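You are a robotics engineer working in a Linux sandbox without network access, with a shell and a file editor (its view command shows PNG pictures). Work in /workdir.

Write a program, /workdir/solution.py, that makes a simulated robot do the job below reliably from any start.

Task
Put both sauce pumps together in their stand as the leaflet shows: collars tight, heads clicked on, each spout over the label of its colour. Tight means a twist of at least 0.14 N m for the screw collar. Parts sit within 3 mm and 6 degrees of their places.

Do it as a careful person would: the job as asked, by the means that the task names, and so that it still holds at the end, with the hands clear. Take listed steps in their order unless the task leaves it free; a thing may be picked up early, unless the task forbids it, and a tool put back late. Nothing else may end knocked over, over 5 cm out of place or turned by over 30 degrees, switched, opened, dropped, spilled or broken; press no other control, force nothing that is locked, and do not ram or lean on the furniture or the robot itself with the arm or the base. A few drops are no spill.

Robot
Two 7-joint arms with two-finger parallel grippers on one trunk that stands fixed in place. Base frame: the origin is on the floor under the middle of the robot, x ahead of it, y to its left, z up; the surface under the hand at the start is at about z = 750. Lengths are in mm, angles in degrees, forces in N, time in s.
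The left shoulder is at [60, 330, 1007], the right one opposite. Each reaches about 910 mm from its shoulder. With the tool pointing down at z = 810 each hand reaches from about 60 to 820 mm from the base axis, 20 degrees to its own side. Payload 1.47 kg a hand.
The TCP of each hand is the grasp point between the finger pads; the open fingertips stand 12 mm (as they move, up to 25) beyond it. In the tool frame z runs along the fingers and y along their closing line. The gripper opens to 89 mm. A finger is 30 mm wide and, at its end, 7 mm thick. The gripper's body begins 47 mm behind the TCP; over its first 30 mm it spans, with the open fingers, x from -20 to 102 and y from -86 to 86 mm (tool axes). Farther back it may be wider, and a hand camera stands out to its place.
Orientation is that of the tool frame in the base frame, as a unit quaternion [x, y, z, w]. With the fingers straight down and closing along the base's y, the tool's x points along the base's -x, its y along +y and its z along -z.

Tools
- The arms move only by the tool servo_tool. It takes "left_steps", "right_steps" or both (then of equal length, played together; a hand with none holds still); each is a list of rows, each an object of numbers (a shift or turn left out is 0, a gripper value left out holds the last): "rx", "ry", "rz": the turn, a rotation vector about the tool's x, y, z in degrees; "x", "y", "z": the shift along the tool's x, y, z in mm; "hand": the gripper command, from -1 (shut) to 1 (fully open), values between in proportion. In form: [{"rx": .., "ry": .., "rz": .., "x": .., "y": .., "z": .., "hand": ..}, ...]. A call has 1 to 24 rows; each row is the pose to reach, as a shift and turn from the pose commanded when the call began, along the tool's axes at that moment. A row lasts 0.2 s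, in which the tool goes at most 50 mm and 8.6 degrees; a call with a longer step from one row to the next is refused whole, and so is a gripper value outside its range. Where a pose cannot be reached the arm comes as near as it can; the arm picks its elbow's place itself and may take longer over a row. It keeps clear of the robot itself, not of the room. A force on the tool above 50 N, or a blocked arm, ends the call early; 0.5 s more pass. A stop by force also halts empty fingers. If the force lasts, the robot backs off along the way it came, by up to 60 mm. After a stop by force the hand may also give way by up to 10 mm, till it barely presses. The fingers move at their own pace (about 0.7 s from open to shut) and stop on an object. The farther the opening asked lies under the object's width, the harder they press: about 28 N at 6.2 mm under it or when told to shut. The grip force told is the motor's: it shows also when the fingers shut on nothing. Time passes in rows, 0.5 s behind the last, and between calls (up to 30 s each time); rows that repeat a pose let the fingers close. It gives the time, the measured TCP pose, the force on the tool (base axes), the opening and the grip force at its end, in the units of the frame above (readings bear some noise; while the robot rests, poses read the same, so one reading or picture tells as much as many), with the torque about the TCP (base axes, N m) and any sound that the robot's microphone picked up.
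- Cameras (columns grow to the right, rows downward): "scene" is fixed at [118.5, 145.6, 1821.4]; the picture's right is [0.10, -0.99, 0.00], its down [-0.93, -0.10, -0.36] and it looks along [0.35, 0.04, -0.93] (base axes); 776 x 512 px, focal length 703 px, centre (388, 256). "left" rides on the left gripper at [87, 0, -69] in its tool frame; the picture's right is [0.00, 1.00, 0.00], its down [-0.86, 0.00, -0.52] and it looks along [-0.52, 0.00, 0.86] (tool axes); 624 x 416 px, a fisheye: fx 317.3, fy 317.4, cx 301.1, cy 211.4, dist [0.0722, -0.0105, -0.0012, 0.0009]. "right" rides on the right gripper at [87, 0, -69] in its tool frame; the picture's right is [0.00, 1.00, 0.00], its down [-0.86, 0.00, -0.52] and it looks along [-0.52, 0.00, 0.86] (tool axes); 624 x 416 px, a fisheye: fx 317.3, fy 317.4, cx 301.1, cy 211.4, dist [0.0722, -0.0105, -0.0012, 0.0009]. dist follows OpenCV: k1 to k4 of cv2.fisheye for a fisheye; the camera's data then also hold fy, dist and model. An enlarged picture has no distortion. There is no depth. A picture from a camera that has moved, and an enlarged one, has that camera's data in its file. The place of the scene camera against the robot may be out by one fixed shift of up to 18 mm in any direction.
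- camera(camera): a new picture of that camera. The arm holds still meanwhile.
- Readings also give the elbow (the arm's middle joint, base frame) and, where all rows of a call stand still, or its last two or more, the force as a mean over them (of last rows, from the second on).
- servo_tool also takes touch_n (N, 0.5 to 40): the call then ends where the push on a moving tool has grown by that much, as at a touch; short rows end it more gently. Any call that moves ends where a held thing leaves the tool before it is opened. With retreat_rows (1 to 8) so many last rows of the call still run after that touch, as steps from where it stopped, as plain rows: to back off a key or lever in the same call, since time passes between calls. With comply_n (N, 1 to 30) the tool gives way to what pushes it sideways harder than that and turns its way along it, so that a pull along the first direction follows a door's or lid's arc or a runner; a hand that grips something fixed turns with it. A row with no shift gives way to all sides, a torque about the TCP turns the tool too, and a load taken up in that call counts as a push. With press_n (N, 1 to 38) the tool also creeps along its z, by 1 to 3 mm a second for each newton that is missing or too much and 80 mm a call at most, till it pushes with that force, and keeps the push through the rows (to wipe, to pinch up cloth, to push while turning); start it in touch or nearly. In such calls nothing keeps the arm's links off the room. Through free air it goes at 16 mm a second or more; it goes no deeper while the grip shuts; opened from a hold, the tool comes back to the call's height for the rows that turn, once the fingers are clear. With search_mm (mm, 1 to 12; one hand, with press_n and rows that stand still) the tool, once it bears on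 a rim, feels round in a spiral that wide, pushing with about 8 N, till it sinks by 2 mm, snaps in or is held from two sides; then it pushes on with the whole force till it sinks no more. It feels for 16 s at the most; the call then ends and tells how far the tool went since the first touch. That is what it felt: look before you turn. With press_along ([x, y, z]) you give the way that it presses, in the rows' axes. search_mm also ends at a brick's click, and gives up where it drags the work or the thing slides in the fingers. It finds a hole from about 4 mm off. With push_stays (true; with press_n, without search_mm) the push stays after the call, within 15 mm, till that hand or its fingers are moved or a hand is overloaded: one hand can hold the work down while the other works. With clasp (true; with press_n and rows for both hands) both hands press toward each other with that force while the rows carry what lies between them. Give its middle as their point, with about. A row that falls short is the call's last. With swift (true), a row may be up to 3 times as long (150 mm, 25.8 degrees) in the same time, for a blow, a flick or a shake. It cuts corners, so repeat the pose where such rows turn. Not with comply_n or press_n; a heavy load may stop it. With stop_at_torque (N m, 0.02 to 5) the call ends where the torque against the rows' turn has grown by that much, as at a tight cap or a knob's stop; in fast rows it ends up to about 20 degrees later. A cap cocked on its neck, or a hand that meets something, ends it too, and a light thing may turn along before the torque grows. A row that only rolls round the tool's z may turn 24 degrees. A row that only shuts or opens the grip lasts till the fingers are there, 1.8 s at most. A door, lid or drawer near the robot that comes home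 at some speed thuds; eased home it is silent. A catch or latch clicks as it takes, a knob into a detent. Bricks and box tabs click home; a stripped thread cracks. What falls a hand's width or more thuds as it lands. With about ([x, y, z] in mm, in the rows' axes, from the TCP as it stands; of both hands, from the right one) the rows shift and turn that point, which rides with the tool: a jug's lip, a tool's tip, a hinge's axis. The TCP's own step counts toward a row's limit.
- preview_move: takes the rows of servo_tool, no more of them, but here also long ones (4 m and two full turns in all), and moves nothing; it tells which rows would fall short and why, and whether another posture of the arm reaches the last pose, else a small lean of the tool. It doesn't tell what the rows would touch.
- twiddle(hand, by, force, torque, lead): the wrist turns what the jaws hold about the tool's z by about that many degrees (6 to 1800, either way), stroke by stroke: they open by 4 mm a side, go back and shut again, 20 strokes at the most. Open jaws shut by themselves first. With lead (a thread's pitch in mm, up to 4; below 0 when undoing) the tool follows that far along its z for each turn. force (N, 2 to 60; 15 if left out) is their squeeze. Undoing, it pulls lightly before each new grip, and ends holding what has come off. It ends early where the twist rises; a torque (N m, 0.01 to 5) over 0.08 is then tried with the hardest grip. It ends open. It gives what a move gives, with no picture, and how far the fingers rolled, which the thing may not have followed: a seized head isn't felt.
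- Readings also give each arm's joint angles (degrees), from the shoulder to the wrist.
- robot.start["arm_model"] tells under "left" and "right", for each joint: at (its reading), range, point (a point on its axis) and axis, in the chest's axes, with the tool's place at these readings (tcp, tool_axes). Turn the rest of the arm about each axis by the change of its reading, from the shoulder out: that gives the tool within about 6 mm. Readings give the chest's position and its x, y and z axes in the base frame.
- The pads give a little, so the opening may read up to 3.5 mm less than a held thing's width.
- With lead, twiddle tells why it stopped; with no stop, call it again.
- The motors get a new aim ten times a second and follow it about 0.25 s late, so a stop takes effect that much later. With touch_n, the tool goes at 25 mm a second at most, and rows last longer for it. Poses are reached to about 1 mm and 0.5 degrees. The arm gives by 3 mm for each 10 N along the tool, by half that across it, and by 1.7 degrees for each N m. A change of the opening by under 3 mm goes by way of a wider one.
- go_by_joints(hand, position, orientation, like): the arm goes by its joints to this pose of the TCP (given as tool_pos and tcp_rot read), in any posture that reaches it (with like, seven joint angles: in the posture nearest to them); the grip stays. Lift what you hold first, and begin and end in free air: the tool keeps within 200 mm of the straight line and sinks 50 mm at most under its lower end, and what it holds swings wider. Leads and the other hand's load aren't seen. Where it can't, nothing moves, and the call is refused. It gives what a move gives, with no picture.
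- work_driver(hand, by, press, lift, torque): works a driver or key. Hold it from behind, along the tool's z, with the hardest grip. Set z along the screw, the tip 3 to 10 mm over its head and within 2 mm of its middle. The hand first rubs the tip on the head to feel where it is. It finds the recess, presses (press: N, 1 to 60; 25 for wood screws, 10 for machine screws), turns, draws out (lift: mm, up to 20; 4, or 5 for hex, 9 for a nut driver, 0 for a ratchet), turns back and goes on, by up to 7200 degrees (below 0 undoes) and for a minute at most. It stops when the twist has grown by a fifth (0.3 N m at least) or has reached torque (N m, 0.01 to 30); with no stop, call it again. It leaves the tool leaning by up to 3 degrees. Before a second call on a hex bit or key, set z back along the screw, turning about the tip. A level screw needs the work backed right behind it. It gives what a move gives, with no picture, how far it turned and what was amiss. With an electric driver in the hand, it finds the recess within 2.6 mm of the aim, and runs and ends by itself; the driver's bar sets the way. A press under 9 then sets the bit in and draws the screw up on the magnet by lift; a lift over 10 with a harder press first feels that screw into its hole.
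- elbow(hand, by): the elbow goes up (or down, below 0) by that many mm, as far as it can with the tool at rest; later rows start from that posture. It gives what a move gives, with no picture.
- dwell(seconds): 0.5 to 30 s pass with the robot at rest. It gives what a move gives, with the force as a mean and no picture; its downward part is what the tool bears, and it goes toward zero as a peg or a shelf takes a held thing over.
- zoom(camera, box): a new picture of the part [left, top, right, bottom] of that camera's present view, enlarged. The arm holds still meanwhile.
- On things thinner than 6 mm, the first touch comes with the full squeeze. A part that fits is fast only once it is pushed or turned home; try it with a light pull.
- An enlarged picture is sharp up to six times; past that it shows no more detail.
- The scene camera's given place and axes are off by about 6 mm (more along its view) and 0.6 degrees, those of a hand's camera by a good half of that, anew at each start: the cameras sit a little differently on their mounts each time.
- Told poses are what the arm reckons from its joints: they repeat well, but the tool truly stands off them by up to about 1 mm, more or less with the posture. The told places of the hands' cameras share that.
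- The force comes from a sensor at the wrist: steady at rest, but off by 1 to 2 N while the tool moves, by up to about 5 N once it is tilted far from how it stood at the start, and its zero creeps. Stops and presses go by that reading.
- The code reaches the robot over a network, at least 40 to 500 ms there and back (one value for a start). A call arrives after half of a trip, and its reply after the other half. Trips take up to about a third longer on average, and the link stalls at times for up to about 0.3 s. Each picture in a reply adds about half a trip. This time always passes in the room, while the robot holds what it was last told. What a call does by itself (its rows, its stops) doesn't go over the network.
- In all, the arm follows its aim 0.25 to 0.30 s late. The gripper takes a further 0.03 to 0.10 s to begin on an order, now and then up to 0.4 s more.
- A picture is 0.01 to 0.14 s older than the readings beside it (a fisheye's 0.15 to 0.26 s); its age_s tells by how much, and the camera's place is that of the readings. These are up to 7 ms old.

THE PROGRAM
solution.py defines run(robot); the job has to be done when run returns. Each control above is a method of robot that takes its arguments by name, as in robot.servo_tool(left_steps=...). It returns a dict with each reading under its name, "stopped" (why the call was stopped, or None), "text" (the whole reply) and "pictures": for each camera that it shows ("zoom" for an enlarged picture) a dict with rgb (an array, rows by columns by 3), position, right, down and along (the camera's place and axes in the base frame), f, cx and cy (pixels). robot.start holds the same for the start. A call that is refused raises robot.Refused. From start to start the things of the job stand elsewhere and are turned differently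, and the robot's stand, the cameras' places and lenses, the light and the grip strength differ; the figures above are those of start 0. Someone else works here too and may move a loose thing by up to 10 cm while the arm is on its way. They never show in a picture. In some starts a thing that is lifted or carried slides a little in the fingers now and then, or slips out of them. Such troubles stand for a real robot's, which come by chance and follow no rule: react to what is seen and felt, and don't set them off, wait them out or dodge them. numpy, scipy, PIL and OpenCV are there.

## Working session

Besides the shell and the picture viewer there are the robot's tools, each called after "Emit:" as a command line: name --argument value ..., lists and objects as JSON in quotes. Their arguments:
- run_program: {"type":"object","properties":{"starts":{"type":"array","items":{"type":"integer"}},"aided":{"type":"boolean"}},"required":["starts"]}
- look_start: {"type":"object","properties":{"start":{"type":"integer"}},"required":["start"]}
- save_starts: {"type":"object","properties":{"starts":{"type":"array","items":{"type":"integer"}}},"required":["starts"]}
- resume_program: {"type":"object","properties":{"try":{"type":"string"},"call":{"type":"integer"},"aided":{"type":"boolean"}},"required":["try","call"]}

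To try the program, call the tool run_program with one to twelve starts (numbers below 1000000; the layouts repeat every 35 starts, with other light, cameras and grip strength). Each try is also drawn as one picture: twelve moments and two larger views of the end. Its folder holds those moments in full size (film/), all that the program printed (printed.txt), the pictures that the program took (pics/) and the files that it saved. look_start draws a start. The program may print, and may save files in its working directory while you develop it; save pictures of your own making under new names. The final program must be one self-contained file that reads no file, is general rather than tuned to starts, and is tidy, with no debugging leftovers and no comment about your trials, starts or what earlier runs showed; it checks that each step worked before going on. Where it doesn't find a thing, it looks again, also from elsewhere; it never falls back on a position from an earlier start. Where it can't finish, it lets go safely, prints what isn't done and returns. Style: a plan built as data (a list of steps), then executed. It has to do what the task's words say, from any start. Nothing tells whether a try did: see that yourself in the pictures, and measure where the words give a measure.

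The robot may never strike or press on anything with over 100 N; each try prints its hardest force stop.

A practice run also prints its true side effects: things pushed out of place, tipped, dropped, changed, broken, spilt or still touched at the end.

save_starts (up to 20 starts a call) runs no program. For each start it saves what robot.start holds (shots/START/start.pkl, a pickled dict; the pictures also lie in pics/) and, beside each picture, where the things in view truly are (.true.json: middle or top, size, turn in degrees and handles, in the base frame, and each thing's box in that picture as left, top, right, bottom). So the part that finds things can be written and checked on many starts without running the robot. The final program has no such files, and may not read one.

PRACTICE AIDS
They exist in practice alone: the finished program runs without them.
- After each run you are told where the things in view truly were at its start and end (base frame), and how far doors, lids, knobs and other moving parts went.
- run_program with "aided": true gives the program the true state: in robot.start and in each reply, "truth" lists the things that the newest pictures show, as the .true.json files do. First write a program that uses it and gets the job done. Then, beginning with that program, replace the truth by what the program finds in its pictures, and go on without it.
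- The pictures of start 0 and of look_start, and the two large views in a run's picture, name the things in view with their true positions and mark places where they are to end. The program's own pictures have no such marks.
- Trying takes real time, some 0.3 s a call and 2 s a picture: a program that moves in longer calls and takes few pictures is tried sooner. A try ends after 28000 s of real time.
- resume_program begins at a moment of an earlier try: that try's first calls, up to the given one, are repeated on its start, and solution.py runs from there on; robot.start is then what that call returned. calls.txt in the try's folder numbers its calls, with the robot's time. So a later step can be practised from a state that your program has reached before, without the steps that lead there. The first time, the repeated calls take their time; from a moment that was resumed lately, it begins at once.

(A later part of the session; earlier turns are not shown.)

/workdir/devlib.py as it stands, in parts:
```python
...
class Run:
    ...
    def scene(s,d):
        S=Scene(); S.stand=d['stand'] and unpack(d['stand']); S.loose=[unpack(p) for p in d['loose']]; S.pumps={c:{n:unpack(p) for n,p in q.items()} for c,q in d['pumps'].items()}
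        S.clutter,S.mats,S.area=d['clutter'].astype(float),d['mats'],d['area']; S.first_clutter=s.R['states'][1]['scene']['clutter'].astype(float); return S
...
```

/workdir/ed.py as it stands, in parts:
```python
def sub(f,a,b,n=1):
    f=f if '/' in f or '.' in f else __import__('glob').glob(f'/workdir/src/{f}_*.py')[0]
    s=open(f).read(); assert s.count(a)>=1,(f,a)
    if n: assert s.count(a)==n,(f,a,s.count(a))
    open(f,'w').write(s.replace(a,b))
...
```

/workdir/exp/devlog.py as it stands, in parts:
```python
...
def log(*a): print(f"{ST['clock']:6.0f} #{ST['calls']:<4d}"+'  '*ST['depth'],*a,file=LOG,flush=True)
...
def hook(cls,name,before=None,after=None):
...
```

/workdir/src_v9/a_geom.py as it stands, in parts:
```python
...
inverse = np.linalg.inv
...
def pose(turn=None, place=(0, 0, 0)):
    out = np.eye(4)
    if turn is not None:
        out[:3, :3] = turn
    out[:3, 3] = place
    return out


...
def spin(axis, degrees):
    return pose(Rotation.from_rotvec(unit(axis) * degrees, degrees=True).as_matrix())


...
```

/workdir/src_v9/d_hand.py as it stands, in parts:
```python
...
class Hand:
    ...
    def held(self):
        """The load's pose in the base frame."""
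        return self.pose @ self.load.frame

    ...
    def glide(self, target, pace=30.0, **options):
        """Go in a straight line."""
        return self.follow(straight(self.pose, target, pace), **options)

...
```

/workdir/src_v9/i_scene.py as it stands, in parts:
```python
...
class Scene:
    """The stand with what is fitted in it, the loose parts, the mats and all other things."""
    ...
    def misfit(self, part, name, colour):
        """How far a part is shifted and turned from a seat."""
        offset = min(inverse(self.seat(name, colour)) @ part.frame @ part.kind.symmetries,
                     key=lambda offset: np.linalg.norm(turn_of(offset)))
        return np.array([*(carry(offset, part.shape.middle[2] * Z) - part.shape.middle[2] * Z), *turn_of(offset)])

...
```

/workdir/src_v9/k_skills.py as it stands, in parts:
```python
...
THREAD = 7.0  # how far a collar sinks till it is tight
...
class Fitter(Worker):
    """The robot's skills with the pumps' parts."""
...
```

```bash
cd /workdir && sed -n 330,700p src/k_skills.py; cat src/l_main.py | sed -n 30,90p
```

```text
    def pick(self, move):
        hand, part = move.hand, move.part
        grasp = inverse(squared(part)) @ move.tool
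        tool = self.close_in(hand, part, move.tool, move.width, self.track)
        self.pinch(hand, part, move.width)
        gripped = hand.pose
        hand.glide(moved(gripped, 6 * Z), 3)
        if np.linalg.norm(hand.force - hand.tare) > part.kind.weight + 1.7:
            hand.glide(gripped, 3)
            raise Trouble(f"something else comes along with the {part.kind.name}", part.middle)
        self.scene.loose.remove(part)
        centred = shift(y=-(inverse(gripped) @ tool)[1, 3]) @ inverse(gripped) @ part.frame
        hand.load = Load(part.kind, centred, grasp=grasp, width=move.width, origin=squared(part))
        hand.glide(moved(hand.pose, 20 * Z), 8)

    def let_go(self, hand):
        """Give up the load; gives the part, where it was let go."""
        part, width, hand.load = Part(hand.load.kind, hand.held), hand.load.width, None
        self.scene.loose.append(part)
        self.draw_back(hand, width)
        return part

    def set_down(self, hand, frame):
        """Set the load down on the table; one that has swung far in the fingers goes down as it hangs."""
        def tool_at(height):
            tool, planned = tool_for(hand, frame), frame @ hand.load.grasp
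            if angle(tool[:3, 2], planned[:3, 2]) > 30 or hand.stretch(tool) > REACH + 3:
                tool = hand.above(planned, Part(hand.load.kind, frame).corners[:, 2].min())
            return moved(tool, height * Z)

        self.travel(hand, tool_at(25))
        view = hand.look_at(carry(hand.held, hand.load.shape.corners), 10)
        with contextlib.suppress(Trouble):
            self.track_load(hand, view)
        hand.glide(tool_at(8), 5, touch_n=TOUCH)
        hand.glide(tool_at(-6), 1.5, touch_n=3)
        return self.let_go(hand)

    def line_up(self, hand, name, colour, tool_at):
        """Bring the load over its seat and see how both truly stand: first from beside it, then from just above it."""
        scene, views, guides, entry = self.scene, [], self.scene.guides(name, colour), -SEATS[name].stem
        floor = scene.skyline(guides[0].middle[None], 170) + 20
        over = tool_at(entry - 45)
        self.travel(hand, hand.above(moved(over, -55 * unit(over[:3, 0] * (1, 1, 0))), floor))
        for near in (False, True):
            if near:
                hand.glide(hand.above(tool_at(entry - 45), floor))
                if hand.glide(tool_at(entry - 9), 10, touch_n=TOUCH)["stopped"]:
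                    raise Trouble(f"something is in the way of the {name}", scene.stand.middle)
            rim = carry(scene.mouth(name, colour), hand.load.shape.corners * (1, 1, 0))
            view = hand.look_at(np.vstack([carry(hand.held, hand.load.shape.corners), rim]), 14)
            views.append(view.behind(hand.load))
            self.track_load(hand, view)
            found = [self.track_guide(guide, views) for guide in guides]
        if not any(found):
            raise Trouble(f"the {guides[0].kind.name} is not where it was thought to be", scene.stand.middle)

    def track_guide(self, part, views):
        """As `track_fitted`, but only tells whether the part was seen."""
        try:
            self.track_fitted(part, views)
        except Trouble:
            return False
        return True

    def insert(self, hand, name, colour, target):
        """Take the load to its seat and let it go there."""
        scene, seat = self.scene, SEATS[name]
        variant = inverse(scene.seat(name, colour)) @ target
        entry = -seat.stem

        def tool_at(depth, trial=(0, 0, 0)):
            mouth = scene.mouth(name, colour)
            aside = trial[0] * np.cross(hand.pose[:3, 1], -Z) + trial[1] * hand.pose[:3, 1]
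            if seat.stem:
                aside += (scene.mouth("head", colour) - mouth)[:3, 3] * np.clip((-depth - 4) / 10, 0, 1)
            return tool_for(hand, moved(mouth @ shift(z=-depth) @ spin(Z, trial[2]) @ variant, aside * (1, 1, 0)))

        def depth_now():
            return -(inverse(scene.mouth(name, colour)) @ hand.held @ inverse(variant))[2, 3]

        for _ in range(2):
            self.line_up(hand, name, colour, tool_at)
            room = lowest_tip(tool_at(0), hand.load.width) - scene.mouth(name, colour)[2, 3] - seat.tips
            if room < seat.depth - seat.drop - 5:
                raise Trouble(f"the {name} sits too deep in the fingers")
            last = room if seat.drop and room < seat.depth + 3 else seat.depth + 3
            enough, start = min(last, seat.depth) - 3, min(entry, last) - 4
            for trial in FEELING:
                hand.glide(tool_at(start, trial), 5)
                depths = [start]
                while depths[-1] < last:
                    slow = depths[-1] < entry + 8 or depths[-1] > last - 12 or seat.stem
                    depths.append(min(last, depths[-1] + (2 if slow else 5)))
                hand.follow([tool_at(depth, trial) for depth in depths], touch_n=TOUCH)
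                if (name == "head" and depth_now() > 2.5 and self.click(hand)) or depth_now() >= enough:
                    return self.let_go(hand)
                start = max(depth_now() - 3, entry - 4) if name != "head" else -4
            if depth_now() >= 20:
                return self.let_go(hand)
        raise Trouble(f"the {name} did not go in")

    def click(self, hand):
        """Press the head in the fingers down on its stem; tells whether it was heard to click."""
        down = -self.scene.stand.frame[:3, 2]
        for force in (14, 22, 30):
            text = hand.glide(moved(hand.pose, 34 * down), 1.5, touch_n=force)["text"]
            if "snap" in text or "click" in text:
                return True
        return False

    def bore_is_blue(self, colour):
        """Look straight down a barrel: its wall mirrors the ball, unless the spring is in between."""
        scene = self.scene
        eye = carry(scene.mouth("ball", colour), 165 * Z)
        for hand in self.hands_for(eye):
            ways = (60, 20), (-60, 20), (100, 15), (-100, 15), (30, 25), (0, 25), (0, 35)
            if self.take_post(hand, [camera_pose(eye, hand.bearing(eye)[0] + turn, pitch) for turn, pitch in ways]):
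                view = hand.look_at(carry(scene.mouth("ball", colour), 20 * circle(8)))
                self.track_fitted(scene.pumps[colour]["barrel"], [view])
                rings = carry(scene.mouth("ball", colour), np.array([7.8 * circle(48), 12.3 * circle(48)]))
                wall, rim = np.log(np.median(view.colours(rings), axis=1) + 5)
                return (wall - rim) @ (-1, 0, 1) > 0.45
        raise Trouble("the barrel cannot be looked into")

    def is_seated(self, name, colour):
        """Whether a part is in this seat; one that is not accounted for may have gone down the barrel."""
        scene, kind = self.scene, kind_for(name, colour)
        if name in scene.pumps[colour]:
            return True
        if name in SUNK and kind in scene.missing() and self.bore_is_blue(colour) == (name == "ball"):
            scene.loose.append(Part(kind, scene.seat(name, colour)))
        for part in (part for part in scene.loose if part.kind is kind):
            if (np.abs(scene.misfit(part, name, colour)) <= SEATS[name].tolerance).all():
                scene.install(part, name, colour)
                return True
        return False

    def fit_part(self, name, colour):
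        """Find a part and put it in its seat, taking it anew on the way where that is needed."""
        scene, kind = self.scene, kind_for(name, colour)
        for _ in range(MOST_GRASPS):
            if self.is_seated(name, colour):
                return
            options = [next_move(scene, self.sighted, part, name, colour, self.failed)
                       for part in scene.loose if part.kind is kind]
            options = [option for option in options if option[0]]
            if not options:
                scene.loose = [part for part in scene.loose if part.kind is not kind]
                raise Lost(f"no {kind.name} is in sight that can be taken")
            move, final = min(options, key=lambda option: option[0].cost)
            self.failed.append(move.tool)
            self.pick(move)
            part = self.insert(move.hand, name, colour, move.target) if final else self.set_down(move.hand, move.target)
            self.failed.pop()
            if final and name in SUNK:
                scene.loose.remove(part)
            elif final and name == "head":
                scene.install(part, name, colour)
            else:
                if final and name == "plunger":
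                    part.frame = scene.seat(name, colour)
                elif not final:
                    part.frame = kind.settled(part.frame)
                self.track(part, [move.hand.look_at(part.corners, 12)])
        raise Trouble(f"the {name} would not stay in its seat")

    def reach_round(self, part, height, width, yaws):
        """Put the handier hand's fingers round a fitted part, as upright as they reach it; gives that hand."""
        centre = aligned(part.frame, self.scene.stand.frame[:3, 2]) @ shift(z=height + 6)
        options = []
        for hand, lean in itertools.product(self.sighted, range(5)):
            tip = pose(None, centre[:3, 3])
            tilted = tip @ spin(heading(hand.bearing(centre[:3, 3])[0] - 90), lean) @ inverse(tip) @ centre
            tools = np.array([tilted @ tool_pose((0, 0, finger_tip(width) - 6), yaw) for yaw in yaws])
            joints, reached = hand.chain.solve(tools @ shift(z=-10))
            options += [(100 * lean + hand.stretch(tool) / 10 + abs(q[6]) / 2, hand, tool)
                        for q, tool in zip(joints[reached], tools[reached])]
        if not options:
            raise Trouble(f"the {part.kind.name} is out of reach")
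        _, hand, tool = min(options, key=lambda option: option[0])
        hand.glide(aligned(self.close_in(hand, part, tool, width, self.track_fitted), tool[:3, 2]))
        return hand

    def tighten(self, colour):
        """Screw a collar down till it is tight; one that binds on the way is undone, to be put on anew."""
        self.fit_part("collar", colour)
        scene, collar = self.scene, self.scene.pumps[colour]["collar"]
        hand, rolled = self.reach_round(collar, 4, 37.2, ALL_ROUND), 0.0
        for _ in range(3):
            reply = hand.checked(self.robot.twiddle(hand=hand.side, by=720, force=20, torque=TWIST, lead=2), True)
            rolled += reply["fingers rolled"]
            if reply["stopped"]:
                break
        sunk = min(rolled / 180, THREAD + scene.misfit(collar, "collar", colour)[2])
        collar.frame = collar.frame @ shift(z=-sunk)
        self.draw_back(hand, 37.2)
        views = [hand.look_at(collar.corners, 16)]
        for part in (scene.pumps[colour]["barrel"], collar):
            self.track_guide(part, views)
        low = scene.misfit(collar, "collar", colour)[2] < 2 - THREAD
        if low and "torque" in (reply["stopped"] or ""):
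            return
        if not low:
            hand = self.reach_round(collar, 4, 37.2, ALL_ROUND)
            hand.checked(self.robot.twiddle(hand=hand.side, by=-min(rolled + 180, 1260), force=40, lead=-2), True)
            self.draw_back(hand, 37.2)
            collar.frame = scene.seat("collar", colour)
        raise Trouble("the collar did not go down tight")

    def aim_spout(self, colour):
        """See how a head sits, and turn it till it is level with its spout over the label."""
        scene, head = self.scene, self.scene.pumps[colour]["head"]
        for allowed in (2.5, 3.5, 4.5, 5.5):
            views = self.close_ups(np.vstack([scene.stand.corners, head.corners]))
            for part in (scene.stand, head):
                self.track_fitted(part, views)
            error = scene.misfit(head, "head", colour)[3:]
            if np.linalg.norm(error * (0.7, 0.7, 1)) < allowed:
                return
            hand = self.reach_round(head, 11, 32.9, (0, 180))
            self.pinch(hand, head, 32.9)
            cap = head.frame @ shift(z=21)
            move = pose(scene.seat("head", colour)[:3, :3], cap[:3, 3]) @ inverse(cap)
            hand.glide(move @ hand.pose, touch_n=10)
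            head.frame = move @ head.frame
            self.draw_back(hand, 32.9)
        raise Trouble("the spout would not stay over its label")
    for hand in (hand for hand in fitter.hands if not hand.parked):
        if hand.load:
            fitter.set_down(hand, hand.load.origin)
        elif hand.pose[2, 3] < TABLE + 230:
            fitter.draw_back(hand, hand.gap)


def carry_out(fitter, step):
    """Do a step, looking again after each trouble; tells whether it is done."""
    troubles, places = [], []
    while len(troubles) < ATTEMPTS and sum(isinstance(trouble, Lost) for trouble in troubles) <= SEARCHES:
        try:
            if troubles:
                free_hands(fitter)
            while places:
                fitter.look_round(places.pop())
            if troubles and isinstance(troubles[-1], Lost):
                fitter.survey()
            step.skill(fitter, *step.arguments)
            return True
        except (*SETBACKS, fitter.robot.Refused) as trouble:
            print(f"While trying to {step.words}: {trouble}.")
            troubles.append(trouble)
            if getattr(trouble, "place", None) is not None:
                places.append(trouble.place)
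    return False


def run(robot):
    fitter, plan = Fitter(robot), make_plan()
    while plan and carry_out(fitter, plan[0]):
        plan.pop(0)
    with contextlib.suppress(*SETBACKS, robot.Refused):
        free_hands(fitter)
        for hand in sorted(fitter.hands, key=lambda hand: hand.parked):
            fitter.park(hand)
    print("Not done: " + "; ".join(step.words for step in plan) if plan else "Both pumps are put together.")
```

```bash
cd /workdir && cat ed.py && cat exp/drops.py && cat exp/devlog.py && cat lg.sh && cat build.py && grep -n "def seat" -A22 src/i_scene.py && grep -n "SEATS = " -B12 -A14 src/i_scene.py
```

```text
def sub(f,a,b,n=1):
    f=f if '/' in f or '.' in f else __import__('glob').glob(f'/workdir/src/{f}_*.py')[0]
    s=open(f).read(); assert s.count(a)>=1,(f,a)
    if n: assert s.count(a)==n,(f,a,s.count(a))
    open(f,'w').write(s.replace(a,b))
def block(f,start,end,new):
    f=f if '/' in f or '.' in f else __import__('glob').glob(f'/workdir/src/{f}_*.py')[0]
    s=open(f).read(); assert s.count(start)==1,(f,start,s.count(start)); a=s.index(start); b=s.index(end,a+1) if end else len(s)
    open(f,'w').write(s[:a]+new+s[b:])
# ======================= development: lets go of parts on the way, to practise the recovery
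_dice=np.random.default_rng(int(time.time()*1000)%100000); DROP=dict(p=0.2,left=3,rows=None)
def _picked(r,w,m):
    DROP['rows']=int(_dice.integers(1,26)) if DROP['left'] and _dice.uniform()<DROP['p'] else None
hook(Fitter,'pick',after=_picked)
_follow=Hand.follow
def _dropping(h,path,**o):
    path=list(path)
    if h.load and DROP['rows'] is not None:
        if o: DROP['rows']=None
        elif len(path)<DROP['rows']: DROP['rows']-=len(path)
        else:
            _follow(h,path[:DROP['rows']]); DROP['rows']=None; DROP['left']-=1
            log('FORCED DROP',h.load.kind.name,h.held[:3,3])
            h.robot.servo_tool(**{f'{h.side}_steps':[{'hand':min(1,2*(h.load.width+10)/OPEN_GAP-1)}]}); h.robot.dwell(seconds=1); h.grip(0)
    return _follow(h,path,**o)
Hand.follow=_dropping
# ======================= development logging (not part of the final program)
import pickle, time, traceback
np.set_printoptions(precision=1, suppress=True, linewidth=220)
LOG=open('log.txt','w'); REC=dict(views=[],fits=[],scenes=[],states=[],truth=[]); ST=dict(clock=0,calls=0,depth=0,truth=[])
NAMES={'pump stand':'stand','sauce jar':'jar','jar lid':'lid','pump barrel':'barrel','valve ball':'ball','pump spring':'spring','pump plunger':'plunger','screw collar':'collar','red pump head':'red head','green pump head':'green head'}
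def log(*a): print(f"{ST['clock']:6.0f} #{ST['calls']:<4d}"+'  '*ST['depth'],*a,file=LOG,flush=True)
class Spy:
    def __init__(s,r): s._r=r; s.start=r.start; s.Refused=r.Refused
    def __getattr__(s,name):
        def call(**k):
            try: rep=getattr(s._r,name)(**k)
            except s.Refused as e:
                ST['calls']+=1; log('REFUSED',name,str(e)[:200]); raise
            ST['calls']+=1; ST['clock']=rep.get('clock',ST['clock'])
            if rep.get('truth') and name in('zoom','camera'): ST['truth']=rep['truth']
            extra=[l.replace("(left hand)","").replace("(right hand)","").replace("the force on the tool changed by as much as was asked","TOUCH").split("; the commanded pose")[0][:110] for l in rep['text'].split('\n') if l and not l.startswith(('left_','right_','chest','left joints','right joints','clock','pictures','truth'))]
            if name not in('zoom','dwell') and (extra or 'touch_n' in k):
                side=k.get('hand') or ('left' if 'left_steps' in k else 'right')
                log('.',name,np.array(rep[side+'_tool_pos']),'F',np.array(rep[side+'_contact_force']),'gap',rep[side+'_finger_gap'],extra)
            return rep
        return call
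def pack(p): return (p.kind.name,p.frame.copy(),p.belief)
def pack_scene(S): return dict(parts=[pack(p) for p in S.parts],stand=S.stand and pack(S.stand),loose=[pack(p) for p in S.loose],pumps={c:{n:pack(p) for n,p in d.items()} for c,d in S.pumps.items()},clutter=S.clutter.astype('f4'),mats=S.mats,area=S.area)
def vs_truth(p):
    c=[t for t in ST['truth'] if NAMES.get(t['name'])==p.kind.name]
    if not c: return ''
    t=min(c,key=lambda t:np.linalg.norm(p.middle-t['centre']))
    return f"err {p.middle-t['centre']} truetilt {t['tilt']}"
def hook(cls,name,before=None,after=None):
    f=getattr(cls,name)
    def g(*a,**k):
        if before:
            m=before(*a,**k)
            if m is not None: log(name,m)
        ST['depth']+=bool(before)
        try: r=f(*a,**k)
        finally: ST['depth']-=bool(before)
        if after: after(r,*a,**k)
        return r
    setattr(cls,name,g)
def _zoom(v,h,*a):
    v.index=len(REC['views']); REC['views'].append(dict(side=h.side,told=v.told,matrix=v.matrix,tool=v.tool,gap=v.gap,call=ST['calls'],load=h.load and pack(h.load),truth=ST['truth'],wide=a[1]==0.8))
hook(Hand,'zoom',after=_zoom)
def _refit(r,w,part,views,slack,anchor=None,blockers=None):
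    d=part.kind.displacement(part.frame,r.frame)
    REC['fits'].append(dict(guess=pack(part),result=pack(r),views=[v.index for v in views],slack=slack,anchor=anchor,held=blockers==(),blockers=[pack(p) for p in (w.scene.others(part) if blockers is None else blockers)],behind=[len(v.own_solids)>11 for v in views]))
    log(f"fit{len(REC['fits'])-1} v{views[-1].index} {'held ' if blockers==() else ''}{part.kind.name} b={r.belief:.2f} d={r.middle-part.middle} r={turn_of(d)} tilt {r.tilt:.1f}",vs_truth(r))
hook(Worker,'refit',after=_refit)
def _took(r,w,views,*a,**k):
    S=w.scene; REC['scenes'].append(dict(pack_scene(S),views=[v.index for v in views]))
    log(f"scene{len(REC['scenes'])-1} {len(views)} views:",' '.join(f"{p.kind.name[:3] if 'head' not in p.kind.name else p.kind.name[0]+'h'}:{p.belief:.1f}"+(f"(t{p.tilt:.0f})" if p.tilt>3 else '') for p in S.loose),'missing',{k.name:n for k,n in S.missing().items()})
hook(Worker,'take_in',after=_took)
_scrutinise=scrutinise
def scrutinise(part,views,blockers):
    r=_scrutinise(part,views,blockers)
    if views:
        REC['fits'].append(dict(guess=pack(part),result=pack(r),views=[v.index for v in views],slack=None,anchor=None,held=False,blockers=[pack(p) for p in blockers],behind=[False]*len(views)))
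        log(f"fit{len(REC['fits'])-1} v{views[-1].index} closer {r.kind.name} b={part.belief:.2f}>{r.belief:.2f} at {r.middle} tilt {r.tilt:.0f}",vs_truth(r))
    return r
hook(Worker,'look_round',before=lambda w,p:p)
hook(Fitter,'pick',before=lambda w,m:f"{m.part.kind.name} {m.part.middle} t{m.part.tilt:.0f} cost {m.cost:.1f} {m.hand.side} tilt {angle(m.tool[:3,2],-Z):.0f} yaw {yaw_of(m.tool):.0f} tip {carry(inverse(squared(m.part))@m.tool,[0,0,finger_tip(m.width)])} w{m.width}",after=lambda r,w,m:log('  gap',m.hand.gap,'sq',m.hand.squeeze))
hook(Fitter,'pinch',after=lambda r,w,h,p,width:ST.update(weigh=True))
def _glided(r,h,*a,**k):
    if ST.pop('weigh',None): log('weigh',h.force-h.tare,f'{np.linalg.norm(h.force-h.tare):.1f}','gap',h.gap)
hook(Hand,'glide',after=_glided)
hook(Fitter,'insert',before=lambda w,h,n,c,t:f"{n} {c} {t[:3,3]}")
hook(Fitter,'set_down',before=lambda w,h,f,**k:f"{f[:3,3]} tilt {angle(f[:3,2],Z):.0f}")
hook(Fitter,'let_go',before=lambda w,h,*a:f"foot {h.held[:3,3]}")
hook(Fitter,'bore_is_blue',before=lambda w,c:c,after=lambda r,w,c:log('blue',r))
hook(Scene,'install',before=lambda S,p,n,c:f"{n} {c} misfit {S.misfit(p,n,c)}")
hook(Fitter,'aim_spout',after=lambda r,w,c:log('spout',c,w.scene.misfit(w.scene.pumps[c]['head'],'head',c),'collar',w.scene.misfit(w.scene.pumps[c]['collar'],'collar',c)))
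_carry_out=carry_out
def carry_out(f,step):
    REC['offsets']={h.side:h.lens.offset for h in f.hands}; REC['gains']={h.side:h.lens.gains for h in f.hands}
    REC['states'].append(dict(call=ST['calls'],step=step.words,scene=pack_scene(f.scene),parked=[h.parked for h in f.hands]))
    log('==',step.words); return _carry_out(f,step)
_print=print
def print(*a,**k):
    if 'file' not in k: log('!!',*a)
    _print(*a,**k)
_run=run
def run(robot):
    t0=time.time()
    try: _run(Spy(robot))
    except BaseException: log(traceback.format_exc()); raise
    finally:
        REC['lens']=RES['lens'] if 'RES' in globals() else {s:{k:v for k,v in robot.start['pictures'][s].items()} for s in('left','right')}
        pickle.dump(REC,open('rec.pkl','wb')); _print('sim',ST['clock'],'real',round(time.time()-t0),'cpu',round(time.process_time()),'calls',ST['calls'],'views',len(REC['views']))
#!/bin/bash
# lg.sh run from-pattern nlines
sed -e 's/ (left hand): the force on the tool changed by as much as was asked.*/ TOUCH/; s/ (right hand): the force on the tool changed by as much as was asked.*/ TOUCH/; s/servo_tool //; s/truetilt/tt/' runs/$1/log.txt | grep -v '\] gap [0-9.]* \[\]$' | grep -m1 -A${3:-40} -- "$2" | cut -c1-200 | tr -s ' '
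import sys,glob,os
# usage: build.py [letters] [extra files...]  -> solution.py
args=sys.argv[1:]
upto=args[0] if args else 'z'
txt=''.join(open(f).read() for f in sorted(glob.glob('/workdir/src/*.py')) if os.path.basename(f)[0]<=upto)
for f in args[1:]: txt+='\n\n'+open(f).read()
open('/workdir/solution.py','w').write(txt)
compile(txt,'solution.py','exec'); print(len(txt.splitlines()),'lines')
173:    def seat(self, name, colour):
174-        return self.mouth(name, colour) @ shift(z=-SEATS[name].depth)
175-
176-    def open_seats(self):
177-        """A part in the first empty seat of each pump."""
178-        names = {colour: [name for name in SEATS if name not in pump] for colour, pump in self.pumps.items()}
179-        return [Part(kind_for(left[0], colour), self.seat(left[0], colour))
180-                for colour, left in names.items() if left and self.stand]
181-
182-    def admits(self, part):
183-        """Whether a part can be where it seems to be: in free room, or in an empty seat."""
184-        seats = [seat for seat in self.open_seats() if seat.kind is part.kind and seat.overlaps(part)]
185-        if any(part.corners[:, 2].min() > seat.corners[:, 2].min() - 7 for seat in seats):
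186-            return part.possible and not any(map(part.overlaps, self.loose))
187-        return part.possible and not part.clashes(self.parts)
188-
189-    def misfit(self, part, name, colour):
190-        """How far a part is shifted and turned from a seat."""
191-        offset = min(inverse(self.seat(name, colour)) @ part.frame @ part.kind.symmetries,
192-                     key=lambda offset: np.linalg.norm(turn_of(offset)))
193-        return np.array([*(carry(offset, part.shape.middle[2] * Z) - part.shape.middle[2] * Z), *turn_of(offset)])
194-
195-    def install(self, part, name, colour):
9-    guide: str
10-    rim: float  # in the guide's frame
11-    depth: float  # how far the part's foot goes below the rim
12-    tips: float  # how low the fingertips may go
13-    tolerance: tuple = (3, 3, 2.5, 3, 3, 4)  # of the seated part's place and turn
14-    drop: float = 0.0  # how far above its place the part may be let go
15-    lean: float = 32.0  # how far the tool may lean
16-    lever: float = 60.0  # how far from the part's axis the fingers may be
17-    sight: float = 0.0  # how far off that axis the camera has to be to see the part's foot
18-    stem: float = 0.0  # the height of a stem that the part has to pass over first
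19-
20-
21:SEATS = {
22-    "jar": Seat("stand", 48, 40, 2, lever=20, sight=24),
23-    "lid": Seat("jar", 88, 6, -2),
24-    "barrel": Seat("lid", 14, 88, 6, sight=20),
25-    "ball": Seat("barrel", 106, 104, 2.5, drop=110, lean=47),
26-    "spring": Seat("barrel", 106, 97, 2.5, drop=76, lean=47),
27-    "plunger": Seat("barrel", 106, 35, 2.5, (5, 5, 4, 9, 9, 90), drop=6, lean=47),
28-    "collar": Seat("barrel", 106, 4.5, -10, (2, 2, 3, 5, 5, 90), stem=33),
29-    "head": Seat("plunger", 68, 11.5, -24, (3, 3, 3, 5, 5, 180), lean=9, lever=20),
30-}
31-POCKETS = {"red": -46, "green": 46}
32-SUNK = ("ball", "spring")  # the parts that end out of sight in the barrel
33-
34-
35-def kind_for(name, colour):
```

```bash
cd /workdir && export OMP_NUM_THREADS=1 OPENBLAS_NUM_THREADS=1 PYTHONPATH=.:$PYTHONPATH
python3 - <<'E'
from ed import *
sub('k','''        low = scene.misfit(collar, "collar", colour)[2] < 2 - THREAD
        if low and "torque" in (reply["stopped"] or ""):
            return
        if not low:
''','''        stiff = "torque" in (reply["stopped"] or "")
        if stiff and scene.misfit(collar, "collar", colour)[2] < 3 - THREAD:
            return
        if stiff:
''')
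E
cat > exp/branches.py <<'E'
# ======================= development: sends the program down its collar-undo and spout-turn branches
FORCE=dict(undo=1,armed=False)
_misfit=Scene.misfit
def _mis(S,p,n,c):
    m=_misfit(S,p,n,c)
    if FORCE['armed'] and n=='collar':
        FORCE['armed']=False; log('FORCED UNDO, misfit was',m); m=m.copy(); m[2]=-1
    return m
Scene.misfit=_mis
def _guided(r,w,p,views):
    if p.kind.name=='collar' and FORCE['undo'] and FORCE.get('in'): FORCE['undo']-=1; FORCE['armed']=True
hook(Fitter,'track_guide',after=_guided)
_tighten=Fitter.tighten
def _t(w,c):
    FORCE['in']=True
    try: return _tighten(w,c)
    finally: FORCE['in']=False
Fitter.tighten=_t
_click=Fitter.click
TURNS=[-17,9]
def _c(w,hand):
    r=_click(w,hand)
    if r and TURNS:
        by=TURNS.pop(); log('FORCED TURN',by)
        c=pose(None,hand.held[:3,3]); hand.glide(c@spin(Z,by)@inverse(c)@hand.pose)
    return r
Fitter.click=_c
E
python3 build.py l exp/devlog.py exp/branches.py
```

```text
2594 lines
```

Emit:
run_program --starts '[179,182]' --aided true

```text
start 179: the program ran to its end; ended at 1501 s after 713 calls; force stops 0; side effects: none; picture: runs/032_start179/film.png
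truly, at the start (base frame, mm): pump stand middle [540.0, 188.0, 774.0], turned 84.0 degrees; sauce jar middle [585.0, 472.0, 802.0], turned 128.0 degrees; jar lid middle [447.0, 409.0, 767.0], turned 20.0 degrees; pump barrel middle [618.0, -42.0, 803.0], turned -3.0 degrees; valve ball middle [476.0, -41.0, 765.0], turned 11.0 degrees; pump spring middle [422.0, 1.0, 789.0], turned 36.0 degrees; pump plunger middle [412.0, 96.0, 784.0], turned -110.0 degrees; sauce jar middle [389.0, 266.0, 794.0], turned -32.0 degrees; jar lid middle [627.0, 606.0, 764.0], turned 34.0 degrees; pump barrel middle [389.0, 160.0, 803.0], turned 68.0 degrees; valve ball middle [469.0, -114.0, 765.0], turned -76.0 degrees; pump spring middle [558.0, -91.0, 789.0], turned 36.0 degrees; pump plunger middle [427.0, -277.0, 784.0], turned 53.0 degrees; screw collar middle [596.0, -284.0, 758.0], turned 97.0 degrees; red pump head middle [433.0, -348.0, 762.0], turned 110.0 degrees; screw collar middle [332.0, -32.0, 766.0], turned -23.0 degrees
truly, at the end (base frame, mm): pump stand middle [540.0, 188.0, 774.0], turned 84.0 degrees; sauce jar middle [545.0, 234.0, 802.0], turned 83.0 degrees; jar lid middle [536.0, 142.0, 849.0], turned -97.0 degrees; pump barrel middle [546.0, 235.0, 819.0], turned 174.0 degrees; valve ball middle [546.0, 235.0, 775.0], turned -10.0 degrees; pump spring middle [537.0, 143.0, 806.0], turned -109.0 degrees; pump plunger middle [537.0, 143.0, 871.0], turned 77.0 degrees; sauce jar middle [536.0, 142.0, 802.0], turned -97.0 degrees; jar lid middle [545.0, 234.0, 849.0], turned -97.0 degrees; pump barrel middle [537.0, 143.0, 819.0], turned -98.0 degrees; valve ball middle [537.0, 143.0, 775.0], turned 161.0 degrees; pump spring middle [546.0, 235.0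, 806.0], turned -126.0 degrees; pump plunger middle [545.0, 235.0, 871.0], turned -100.0 degrees; screw collar middle [546.0, 235.0, 868.0], turned -88.0 degrees; red pump head middle [560.0, 142.0, 906.0], turned 85.0 degrees; screw collar middle [537.0, 143.0, 868.0], turned 9.0 degrees
While trying to fit the lid of the red pump: the lid is not where it was thought to be.
While trying to tighten the collar of the red pump: the collar did not go down tight.
Both pumps are put together.
sim 1500.5 real 2140 cpu 131 calls 713 views 133

start 182: the program ran to its end; ended at 1407 s after 675 calls; force stops 0; side effects: none; picture: runs/032_start182/film.png
truly, at the start (base frame, mm): pump stand middle [530.0, 137.0, 774.0], turned 153.0 degrees; sauce jar middle [659.0, 442.0, 802.0], turned -129.0 degrees; jar lid middle [442.0, 443.0, 767.0], turned 125.0 degrees; pump barrel middle [572.0, -350.0, 803.0], turned -160.0 degrees; valve ball middle [574.0, -59.0, 765.0], turned 29.0 degrees; pump spring middle [374.0, -13.0, 781.0], turned 53.0 degrees; pump plunger middle [672.0, 60.0, 784.0], turned 100.0 degrees; sauce jar middle [578.0, 328.0, 802.0], turned -104.0 degrees; jar lid middle [421.0, 286.0, 764.0], turned 86.0 degrees; pump barrel middle [490.0, -8.0, 803.0], turned 80.0 degrees; valve ball middle [562.0, -263.0, 765.0], turned 81.0 degrees; pump spring middle [526.0, -92.0, 789.0], turned 14.0 degrees; pump plunger middle [666.0, -345.0, 784.0], turned 58.0 degrees; screw collar middle [660.0, -120.0, 763.0], turned 20.0 degrees; red pump head middle [454.0, -88.0, 770.0], turned -100.0 degrees; screw collar middle [459.0, -349.0, 758.0], turned -80.0 degrees
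truly, at the end (base frame, mm): pump stand middle [530.0, 137.0, 774.0], turned 153.0 degrees; sauce jar middle [571.0, 117.0, 802.0], turned 152.0 degrees; jar lid middle [571.0, 117.0, 849.0], turned 151.0 degrees; pump barrel middle [489.0, 159.0, 819.0], turned 60.0 degrees; valve ball middle [570.0, 117.0, 775.0], turned -83.0 degrees; pump spring middle [570.0, 117.0, 806.0], turned 53.0 degrees; pump plunger middle [570.0, 118.0, 871.0], turned 100.0 degrees; sauce jar middle [489.0, 159.0, 802.0], turned -28.0 degrees; jar lid middle [489.0, 159.0, 849.0], turned -29.0 degrees; pump barrel middle [570.0, 117.0, 819.0], turned 61.0 degrees; valve ball middle [489.0, 159.0, 775.0], turned 149.0 degrees; pump spring middle [489.0, 160.0, 806.0], turned 11.0 degrees; pump plunger middle [489.0, 160.0, 871.0], turned -75.0 degrees; screw collar middle [489.0, 159.0, 868.0], turned 159.0 degrees; red pump head middle [581.0, 138.0, 906.0], turned 153.0 degrees; screw collar middle [570.0, 117.0, 868.0], turned 146.0 degrees
While trying to tighten the collar of the red pump: the collar did not go down tight.
Both pumps are put together.
sim 1406.9 real 2014 cpu 111 calls 675 views 120
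```

```bash
cd /workdir && for s in 179 182; do echo "=== $s"; ./lg.sh 032_start$s "FORCED UNDO" 34; echo ...; grep -n "FORCED TURN" runs/032_start$s/log.txt; ./lg.sh 032_start$s "== see that the red" 70; done
```

```text
=== 179
 984 #515 FORCED UNDO, misfit was [ 0.1 0.3 -6.3 -0.6 -0.8 1.2]
 989 #520 fit104 v100 collar b=1.60 d=[-0. 0.2 -0. ] r=[ 0. -0. 0.] tilt 1.0 err [ 0.3 -0.6 1.4] tt 0
 994 #523 fit105 v101 collar b=1.51 d=[ 0. -0. -0.2] r=[-0. -0. 0.] tilt 1.0 err [ 0.3 -0.6 1.2] tt 0
 1064 #527 . twiddle [536.4 143.6 901.1] F [ 0.1 0.1 -0.9] gap 57.3 ['fingers rolled: -701.0', 'strokes: 6']
 1066 #529 !! While trying to tighten the collar of the red pump: the collar did not go down tight.
 1076 #535 fit106 v102 collar b=1.65 d=[ 0.9 -0.7 -0.1] r=[-0. -0. -0.] tilt 0.0 err [ 0.9 -0.1 2.6] tt 0
 1080 #538 fit107 v103 collar b=1.67 d=[-0.1 0.2 -1.5] r=[-0.1 -0.3 0. ] tilt 0.3 err [0.8 0.1 1.2] tt 0
 1145 #542 . twiddle [535.9 142.8 891.3] F [ 0. -0.1 -1.2] gap 55.9 ['fingers rolled: 707.0', 'strokes: 7', 'stopped: the twist at the wrist rose to the torque asked for']
 1149 #546 fit108 v104 barrel b=2.19 d=[-1.1 -0.8 0.1] r=[-0. 0. -0.2] tilt 0.1 err [-0.2 -0.7 0.3] tt 0
 1149 #546 fit109 v104 collar b=1.74 d=[ 0.9 0. -0.1] r=[-0. -0. 0.] tilt 0.3 err [ 0.7 -0.8 2.1] tt 0
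 1149 #546 == fit the collar of the green pump
 1149 #546 pick collar [ 596.2 -283.2 757.7] t1 cost 2.0 right tilt 15 yaw -120 tip [-0.3 -0.4 7.1] w37.2
 1162 #553 fit110 v105 collar b=2.44 d=[ 0.8 -0.1 -0. ] r=[ 0.1 0.2 -0. ] tilt 1.0 err [ 1. 0.8 -0.4] tt 0
 1167 #556 fit111 v106 collar b=2.28 d=[ 0.2 -0.2 -0.4] r=[-0.5 -0.1 0. ] tilt 0.9 err [ 1.2 0.6 -0.8] tt 0
 1174 #560 weigh [0.1 0.1 0. ] 0.1 gap 37.5
 1175 #561 gap 37.5 sq 25.0
 1175 #561 insert collar green [546.4 233.5 867.5]
 1187 #567 fit112 v107 held collar b=2.53 d=[-0.7 0.5 0.7] r=[ 1.1 -0.2 -0. ] tilt 1.0 err [-0.9 1. -0.2] tt 1
 1187 #567 fit113 v107 barrel b=2.62 d=[-1.4 2.4 -0.1] r=[ 0. 0. -0.1] tilt 0.4 err [-1.2 0.5 -0.1] tt 0
 1187 #567 fit114 v107 plunger b=2.66 d=[-0.7 -0.2 -0. ] r=[ 0.4 -1.2 0. ] tilt 1.3 err [-0.7 0.6 -0.1] tt 1
 1192 #571 fit115 v108 held collar b=2.51 d=[-0.1 0.1 0. ] r=[-0.1 0.1 0. ] tilt 0.2 err [-1.2 0.1 0.1] tt 2
 1192 #571 fit116 v108 barrel b=2.98 d=[-0.1 0. 0.1] r=[ 0. 0. -0.1] tilt 0.4 err [-1.3 0.6 -0. ] tt 0
 1192 #571 fit117 v108 plunger b=2.67 d=[-0.6 -0.2 -0. ] r=[ 0.4 -1.1 -0. ] tilt 1.2 err [-0.7 0.7 -0. ] tt 1
 1199 #573 let_go foot [544.7 235.7 867.4]
 1204 #577 fit118 v109 collar b=2.13 d=[-0. -0.1 -0.1] r=[0.5 0.1 0. ] tilt 0.4 err [-1.3 0.6 0.4] tt 0
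 1204 #577 install collar green misfit [ 0.2 0.3 -0.1 -0.4 0.1 0.6]
 1204 #577 == tighten the collar of the green pump
 1213 #583 fit119 v110 collar b=1.90 d=[ 0.7 -0.8 -0.1] r=[-0. -0. -0.] tilt 0.4 err [-0.7 -0.1 0.4] tt 0
 1218 #586 fit120 v111 collar b=2.06 d=[ 0. 0. -0.] r=[-0. -0. -0.] tilt 0.4 err [-0.7 -0.1 0.3] tt 0
 1275 #590 . twiddle [544.5 235.4 891.5] F [ 0.1 0. -1.7] gap 56.4 ['fingers rolled: 720.0', 'strokes: 6']
 1312 #591 . twiddle [544.5 235.5 890.2] F [ 0.6 -0.3 -1.5] gap 55.9 ['fingers rolled: 378.0', 'strokes: 5', 'stopped: the twist at the wrist rose to the torque asked for']
 1316 #595 fit121 v112 barrel b=2.10 d=[-0.5 0.4 0. ] r=[0. 0. 0.2] tilt 0.4 err [-0.1 0.2 0. ] tt 0
 1316 #595 fit122 v112 collar b=1.83 d=[ 0.6 -0.2 -0.1] r=[-0. -0. -0.] tilt 0.4 err [0.5 0.1 1.1] tt 0
 1316 #595 == fit the head of the red pump
 1316 #595 pick red head [ 433. -347.5 762.8] t1 cost 0.6 right tilt 7 yaw 36 tip [ 1.2 0.3 11.1] w32.9
...
334:  1360 #621    FORCED TURN 9
355:  1410 #651    FORCED TURN -17
 1414 #654 == see that the red spout is over its label
 1423 #661 fit139 v122 stand b=1.43 d=[ 0.9 -1. 0.1] r=[-0. -0. -0.] tilt 0.0 err [0.3 0.2 0.1] tt 0
 1423 #661 fit140 v122 red head b=2.81 d=[ 0.7 -0.4 0.9] r=[ 0.1 0.8 -0.1] tilt 0.8 err [ 0.5 -0.7 1.2] tt 0
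 1428 #665 fit141 v123 red head b=3.10 d=[-0. 0.1 0.2] r=[ 0.1 -0.3 0. ] tilt 0.6 err [ 0.5 -0.6 1.4] tt 0
 1433 #668 fit142 v124 red head b=3.15 d=[0. 0. 0.1] r=[-0. -0.2 0. ] tilt 0.4 err [ 0.5 -0.6 1.4] tt 0
 1440 #673 weigh [-0.2 0. 0. ] 0.2 gap 32.9
 1454 #683 fit143 v126 stand b=1.68 d=[-0.7 0.6 0. ] r=[-0. -0. 0.] tilt 0.0 err [0.4 0.5 0. ] tt 0
 1454 #683 fit144 v126 red head b=2.92 d=[ 0.6 0.1 -0. ] r=[0. 0.5 0.3] tilt 0.5 err [ 0.4 -0.5 1.5] tt 0
 1454 #683 spout red [ 0.7 0.1 1.4 -0. 0.5 0.3] collar [ 0. -0. -5.8 0.3 -0.1 0.2]
 1454 #683 == see that the green spout is over its label
 1464 #689 fit145 v128 stand b=1.97 d=[-0.7 -1.2 0.1] r=[0. 0. 0.] tilt 0.0 err [ 0.1 -0.8 0.1] tt 0
 1464 #689 fit146 v128 green head b=2.81 d=[-0.1 1.4 1. ] r=[ 0.5 0.6 -0. ] tilt 0.4 
 1469 #693 fit147 v129 green head b=2.92 d=[-0.1 0.2 0.1] r=[-0.1 -0.2 0. ] tilt 0.2 
 1474 #696 fit148 v130 green head b=2.85 d=[ 0.1 0. -0. ] r=[-0.1 -0.1 0. ] tilt 0.1 
 1482 #701 weigh [-0.1 -0.2 0.2] 0.3 gap 32.9
 1495 #711 fit149 v132 stand b=2.01 d=[ 0.1 -1.5 0. ] r=[ 0. -0. -0.] tilt 0.0 err [-0. -0.5 0. ] tt 0
 1495 #711 fit150 v132 green head b=2.82 d=[-0.3 1.4 -0. ] r=[ 0.2 0.4 -0.1] tilt 0.5 
 1495 #711 spout green [ 0.9 -0.4 1.4 0.2 0.4 -0.1] collar [ 0.2 0.2 -6.4 -0.4 0.2 0.4]
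 1500 #713 !! Both pumps are put together.
=== 182
 890 #475 FORCED UNDO, misfit was [-0.4 -0.8 -6.2 -1.1 0.4 0.1]
 895 #480 fit98 v87 collar b=1.90 d=[-0.2 0.7 -0. ] r=[-0. -0. -0.] tilt 1.2 err [-0.6 0.6 1.8] tt 0
 900 #483 fit99 v88 collar b=1.64 d=[ 0.2 -0.3 -0.3] r=[-0. -0. -0.] tilt 1.2 err [-0.4 0.3 1.5] tt 0
 969 #487 . twiddle [570.1 117.8 900.8] F [ 0.4 0.7 -0.6] gap 56.8 ['fingers rolled: -711.0', 'strokes: 6']
 971 #489 !! While trying to tighten the collar of the red pump: the collar did not go down tight.
 981 #495 fit100 v89 collar b=1.45 d=[ 1.1 -0.5 -0.1] r=[-0. -0. -0.] tilt 0.0 err [0.2 0.6 2.9] tt 0
 986 #498 fit101 v90 collar b=1.74 d=[-0.2 -0.1 -1.3] r=[-0.2 -0.3 0. ] tilt 0.4 err [-0. 0.5 1.6] tt 0
 1050 #502 . twiddle [569.5 117.7 890.9] F [ 0.1 1.1 -0.6] gap 55.7 ['fingers rolled: 700.0', 'strokes: 7', 'stopped: the twist at the wrist rose to the torque asked for']
 1053 #506 fit102 v91 barrel b=2.13 d=[-1.1 -0.3 0.1] r=[-0. 0. -0.4] tilt 0.4 err [-1.5 1.1 0.6] tt 0
 1053 #506 fit103 v91 collar b=1.70 d=[ 1.3 -0.3 -0.1] r=[-0. -0. 0.] tilt 0.4 err [0.2 0.8 2.5] tt 0
 1053 #506 == fit the collar of the green pump
 1053 #506 pick collar [ 660.2 -118.9 763.4] t18 cost 0.6 right tilt 3 yaw -5 tip [-1.3 0. 4.2] w37.2
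 1064 #513 fit104 v92 collar b=2.58 d=[ 0.3 -0.3 -0.3] r=[-0.2 -0.6 0. ] tilt 17.4 err [0.5 0.8 0.1] tt 17
 1069 #516 fit105 v93 collar b=2.64 d=[ 0. 0. -0.1] r=[-0.2 -1. 0. ] tilt 16.4 err [0.5 0.8 0. ] tt 17
 1076 #520 weigh [-0.7 0.2 -0.4] 0.8 gap 37.6
 1077 #521 gap 37.6 sq 27.5
 1077 #521 insert collar green [487.4 158.6 867.9]
 1086 #526 fit106 v94 held collar b=2.25 d=[ 0.1 -0.3 0.1] r=[ 0.3 0.2 -0. ] tilt 0.6 err [ 0. 0. -0.2] tt 1
 1086 #526 fit107 v94 barrel b=2.72 d=[ 3. -0.2 -0.1] r=[-0. -0. -0.] tilt 0.3 err [ 0.6 -0.5 0.4] tt 0
 1086 #526 fit108 v94 plunger b=2.52 d=[-0.3 0.4 -0. ] r=[-0.8 -0.5 -0. ] tilt 1.0 err [ 0. -0.1 0.3] tt 1
 1091 #530 fit109 v95 held collar b=2.54 d=[-0.3 0.1 0.3] r=[ 0.1 -0. -0. ] tilt 0.4 err [0.3 0.2 0.1] tt 1
 1091 #530 fit110 v95 barrel b=2.79 d=[ 0.2 0.1 -0.1] r=[0. 0. 0.] tilt 0.3 err [ 0.8 -0.4 0.3] tt 0
 1091 #530 fit111 v95 plunger b=2.52 d=[-0.4 0.4 -0. ] r=[-0.7 -0.7 -0. ] tilt 1.0 err [ 0.1 -0. 0.3] tt 1
 1098 #532 let_go foot [490.5 158.7 867.3]
 1102 #536 fit112 v96 collar b=2.56 d=[-0. 0.1 -0.1] r=[ 0.7 0.6 -0. ] tilt 1.1 err [-0.5 -0.2 0.2] tt 0
 1102 #536 install collar green misfit [-0.2 -0.1 -0.6 -1.1 0.1 5.1]
 1102 #536 == tighten the collar of the green pump
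 1112 #542 fit113 v97 collar b=1.68 d=[-1. 1.2 -0. ] r=[-0. -0. -0.] tilt 1.0 err [-1.5 1. 0.8] tt 0
 1116 #545 fit114 v98 collar b=1.73 d=[-0.3 -0.1 -0.1] r=[-0. -0.1 -0. ] tilt 1.0 err [-1.8 0.9 0.6] tt 0
 1173 #549 . twiddle [488.5 159.1 892.1] F [ 0.9 1.1 -0.1] gap 56.8 ['fingers rolled: 720.0', 'strokes: 6']
 1210 #550 . twiddle [488.7 159.1 890.7] F [1. 1.1 0.1] gap 56.8 ['fingers rolled: 362.0', 'strokes: 5', 'stopped: the twist at the wrist rose to the torque asked for']
 1214 #554 fit115 v99 barrel b=2.94 d=[-1.2 -0.8 0.1] r=[-0. 0. -1.4] tilt 0.3 err [-0.8 -0.1 0.4] tt 0
 1214 #554 fit116 v99 collar b=1.64 d=[ 0.6 -0.1 -0.1] r=[ 0. -0. -0.] tilt 1.0 err [-0.6 0. 1.5] tt 0
 1214 #554 == fit the head of the red pump
 1214 #554 pick red head [454.2 -87.4 770. ] t0 cost 0.2 left tilt 0 yaw 5 tip [-0. -0. 11.] w32.9
...
326:  1255 #580    FORCED TURN 9
347:  1304 #610    FORCED TURN -17
 1308 #613 == see that the red spout is over its label
 1317 #621 fit133 v109 stand b=1.71 d=[-1.8 -1.8 1.2] r=[ 0.9 -0.4 -0. ] tilt 1.0 err [-0.8 1.4 1.2] tt 0
 1317 #621 fit134 v109 red head b=2.61 d=[-1.1 0.5 1.8] r=[0.2 0.9 0.4] tilt 0.9 err [-0.7 1.3 1.5] tt 0
 1326 #626 fit135 v110 red head b=3.03 d=[ 0.2 0. -0. ] r=[-0.1 -0.3 0. ] tilt 0.6 err [-0.5 1.3 1.5] tt 0
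 1332 #629 fit136 v111 red head b=2.69 d=[ 0.3 -0. -0.5] r=[-0.3 -0.3 0. ] tilt 0.3 err [-0.3 1.3 1. ] tt 0
 1339 #634 weigh [-0.2 -0.1 0.2] 0.3 gap 32.9
 1355 #644 fit137 v113 stand b=1.58 d=[ 0.6 -0.4 -0.1] r=[-0. 0. -0.1] tilt 0.0 err [-0.6 1.8 -0.1] tt 0
 1355 #644 fit138 v113 red head b=2.66 d=[-1.7 0.3 0.2] r=[-0.4 0.3 0.1] tilt 0.5 err [0.1 0.7 2.3] tt 1
 1355 #644 spout red [0.2 0. 1.8 0.1 0.5 0.1] collar [-0. 0. -5.7 -0.4 0. 0.4]
 1355 #644 == see that the green spout is over its label
 1365 #650 fit139 v115 stand b=1.45 d=[ 1.7 -0.6 0.8] r=[ 0.9 -0.5 0.1] tilt 1.1 err [-0.6 1.4 0.8] tt 0
 1365 #650 fit140 v115 green head b=2.53 d=[0.8 0.7 2. ] r=[-0.2 0.4 0.2] tilt 0.7 
 1374 #655 fit141 v116 green head b=2.91 d=[0.8 0.6 0. ] r=[ 0.2 -0.3 0. ] tilt 0.5 
 1380 #658 fit142 v117 green head b=2.73 d=[ 0.1 -0.1 -0.1] r=[ 0.1 -0.1 -0. ] tilt 0.4 
 1387 #663 weigh [-0.4 -0.4 -0.4] 0.7 gap 32.9
 1402 #673 fit143 v119 stand b=1.37 d=[-1.8 -0.9 -0.4] r=[-0. 0. -0.1] tilt 0.0 err [-0.5 2.1 -0.4] tt 0
 1402 #673 fit144 v119 green head b=2.80 d=[1.1 0.4 0.1] r=[-0.3 -0. -0.1] tilt 0.3 
 1402 #673 spout green [ 0.3 0.8 2.1 -0.2 0.3 -0.1] collar [-0.1 -0.2 -6.4 -0.9 0.1 6.5]
 1407 #675 !! Both pumps are put together.
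```

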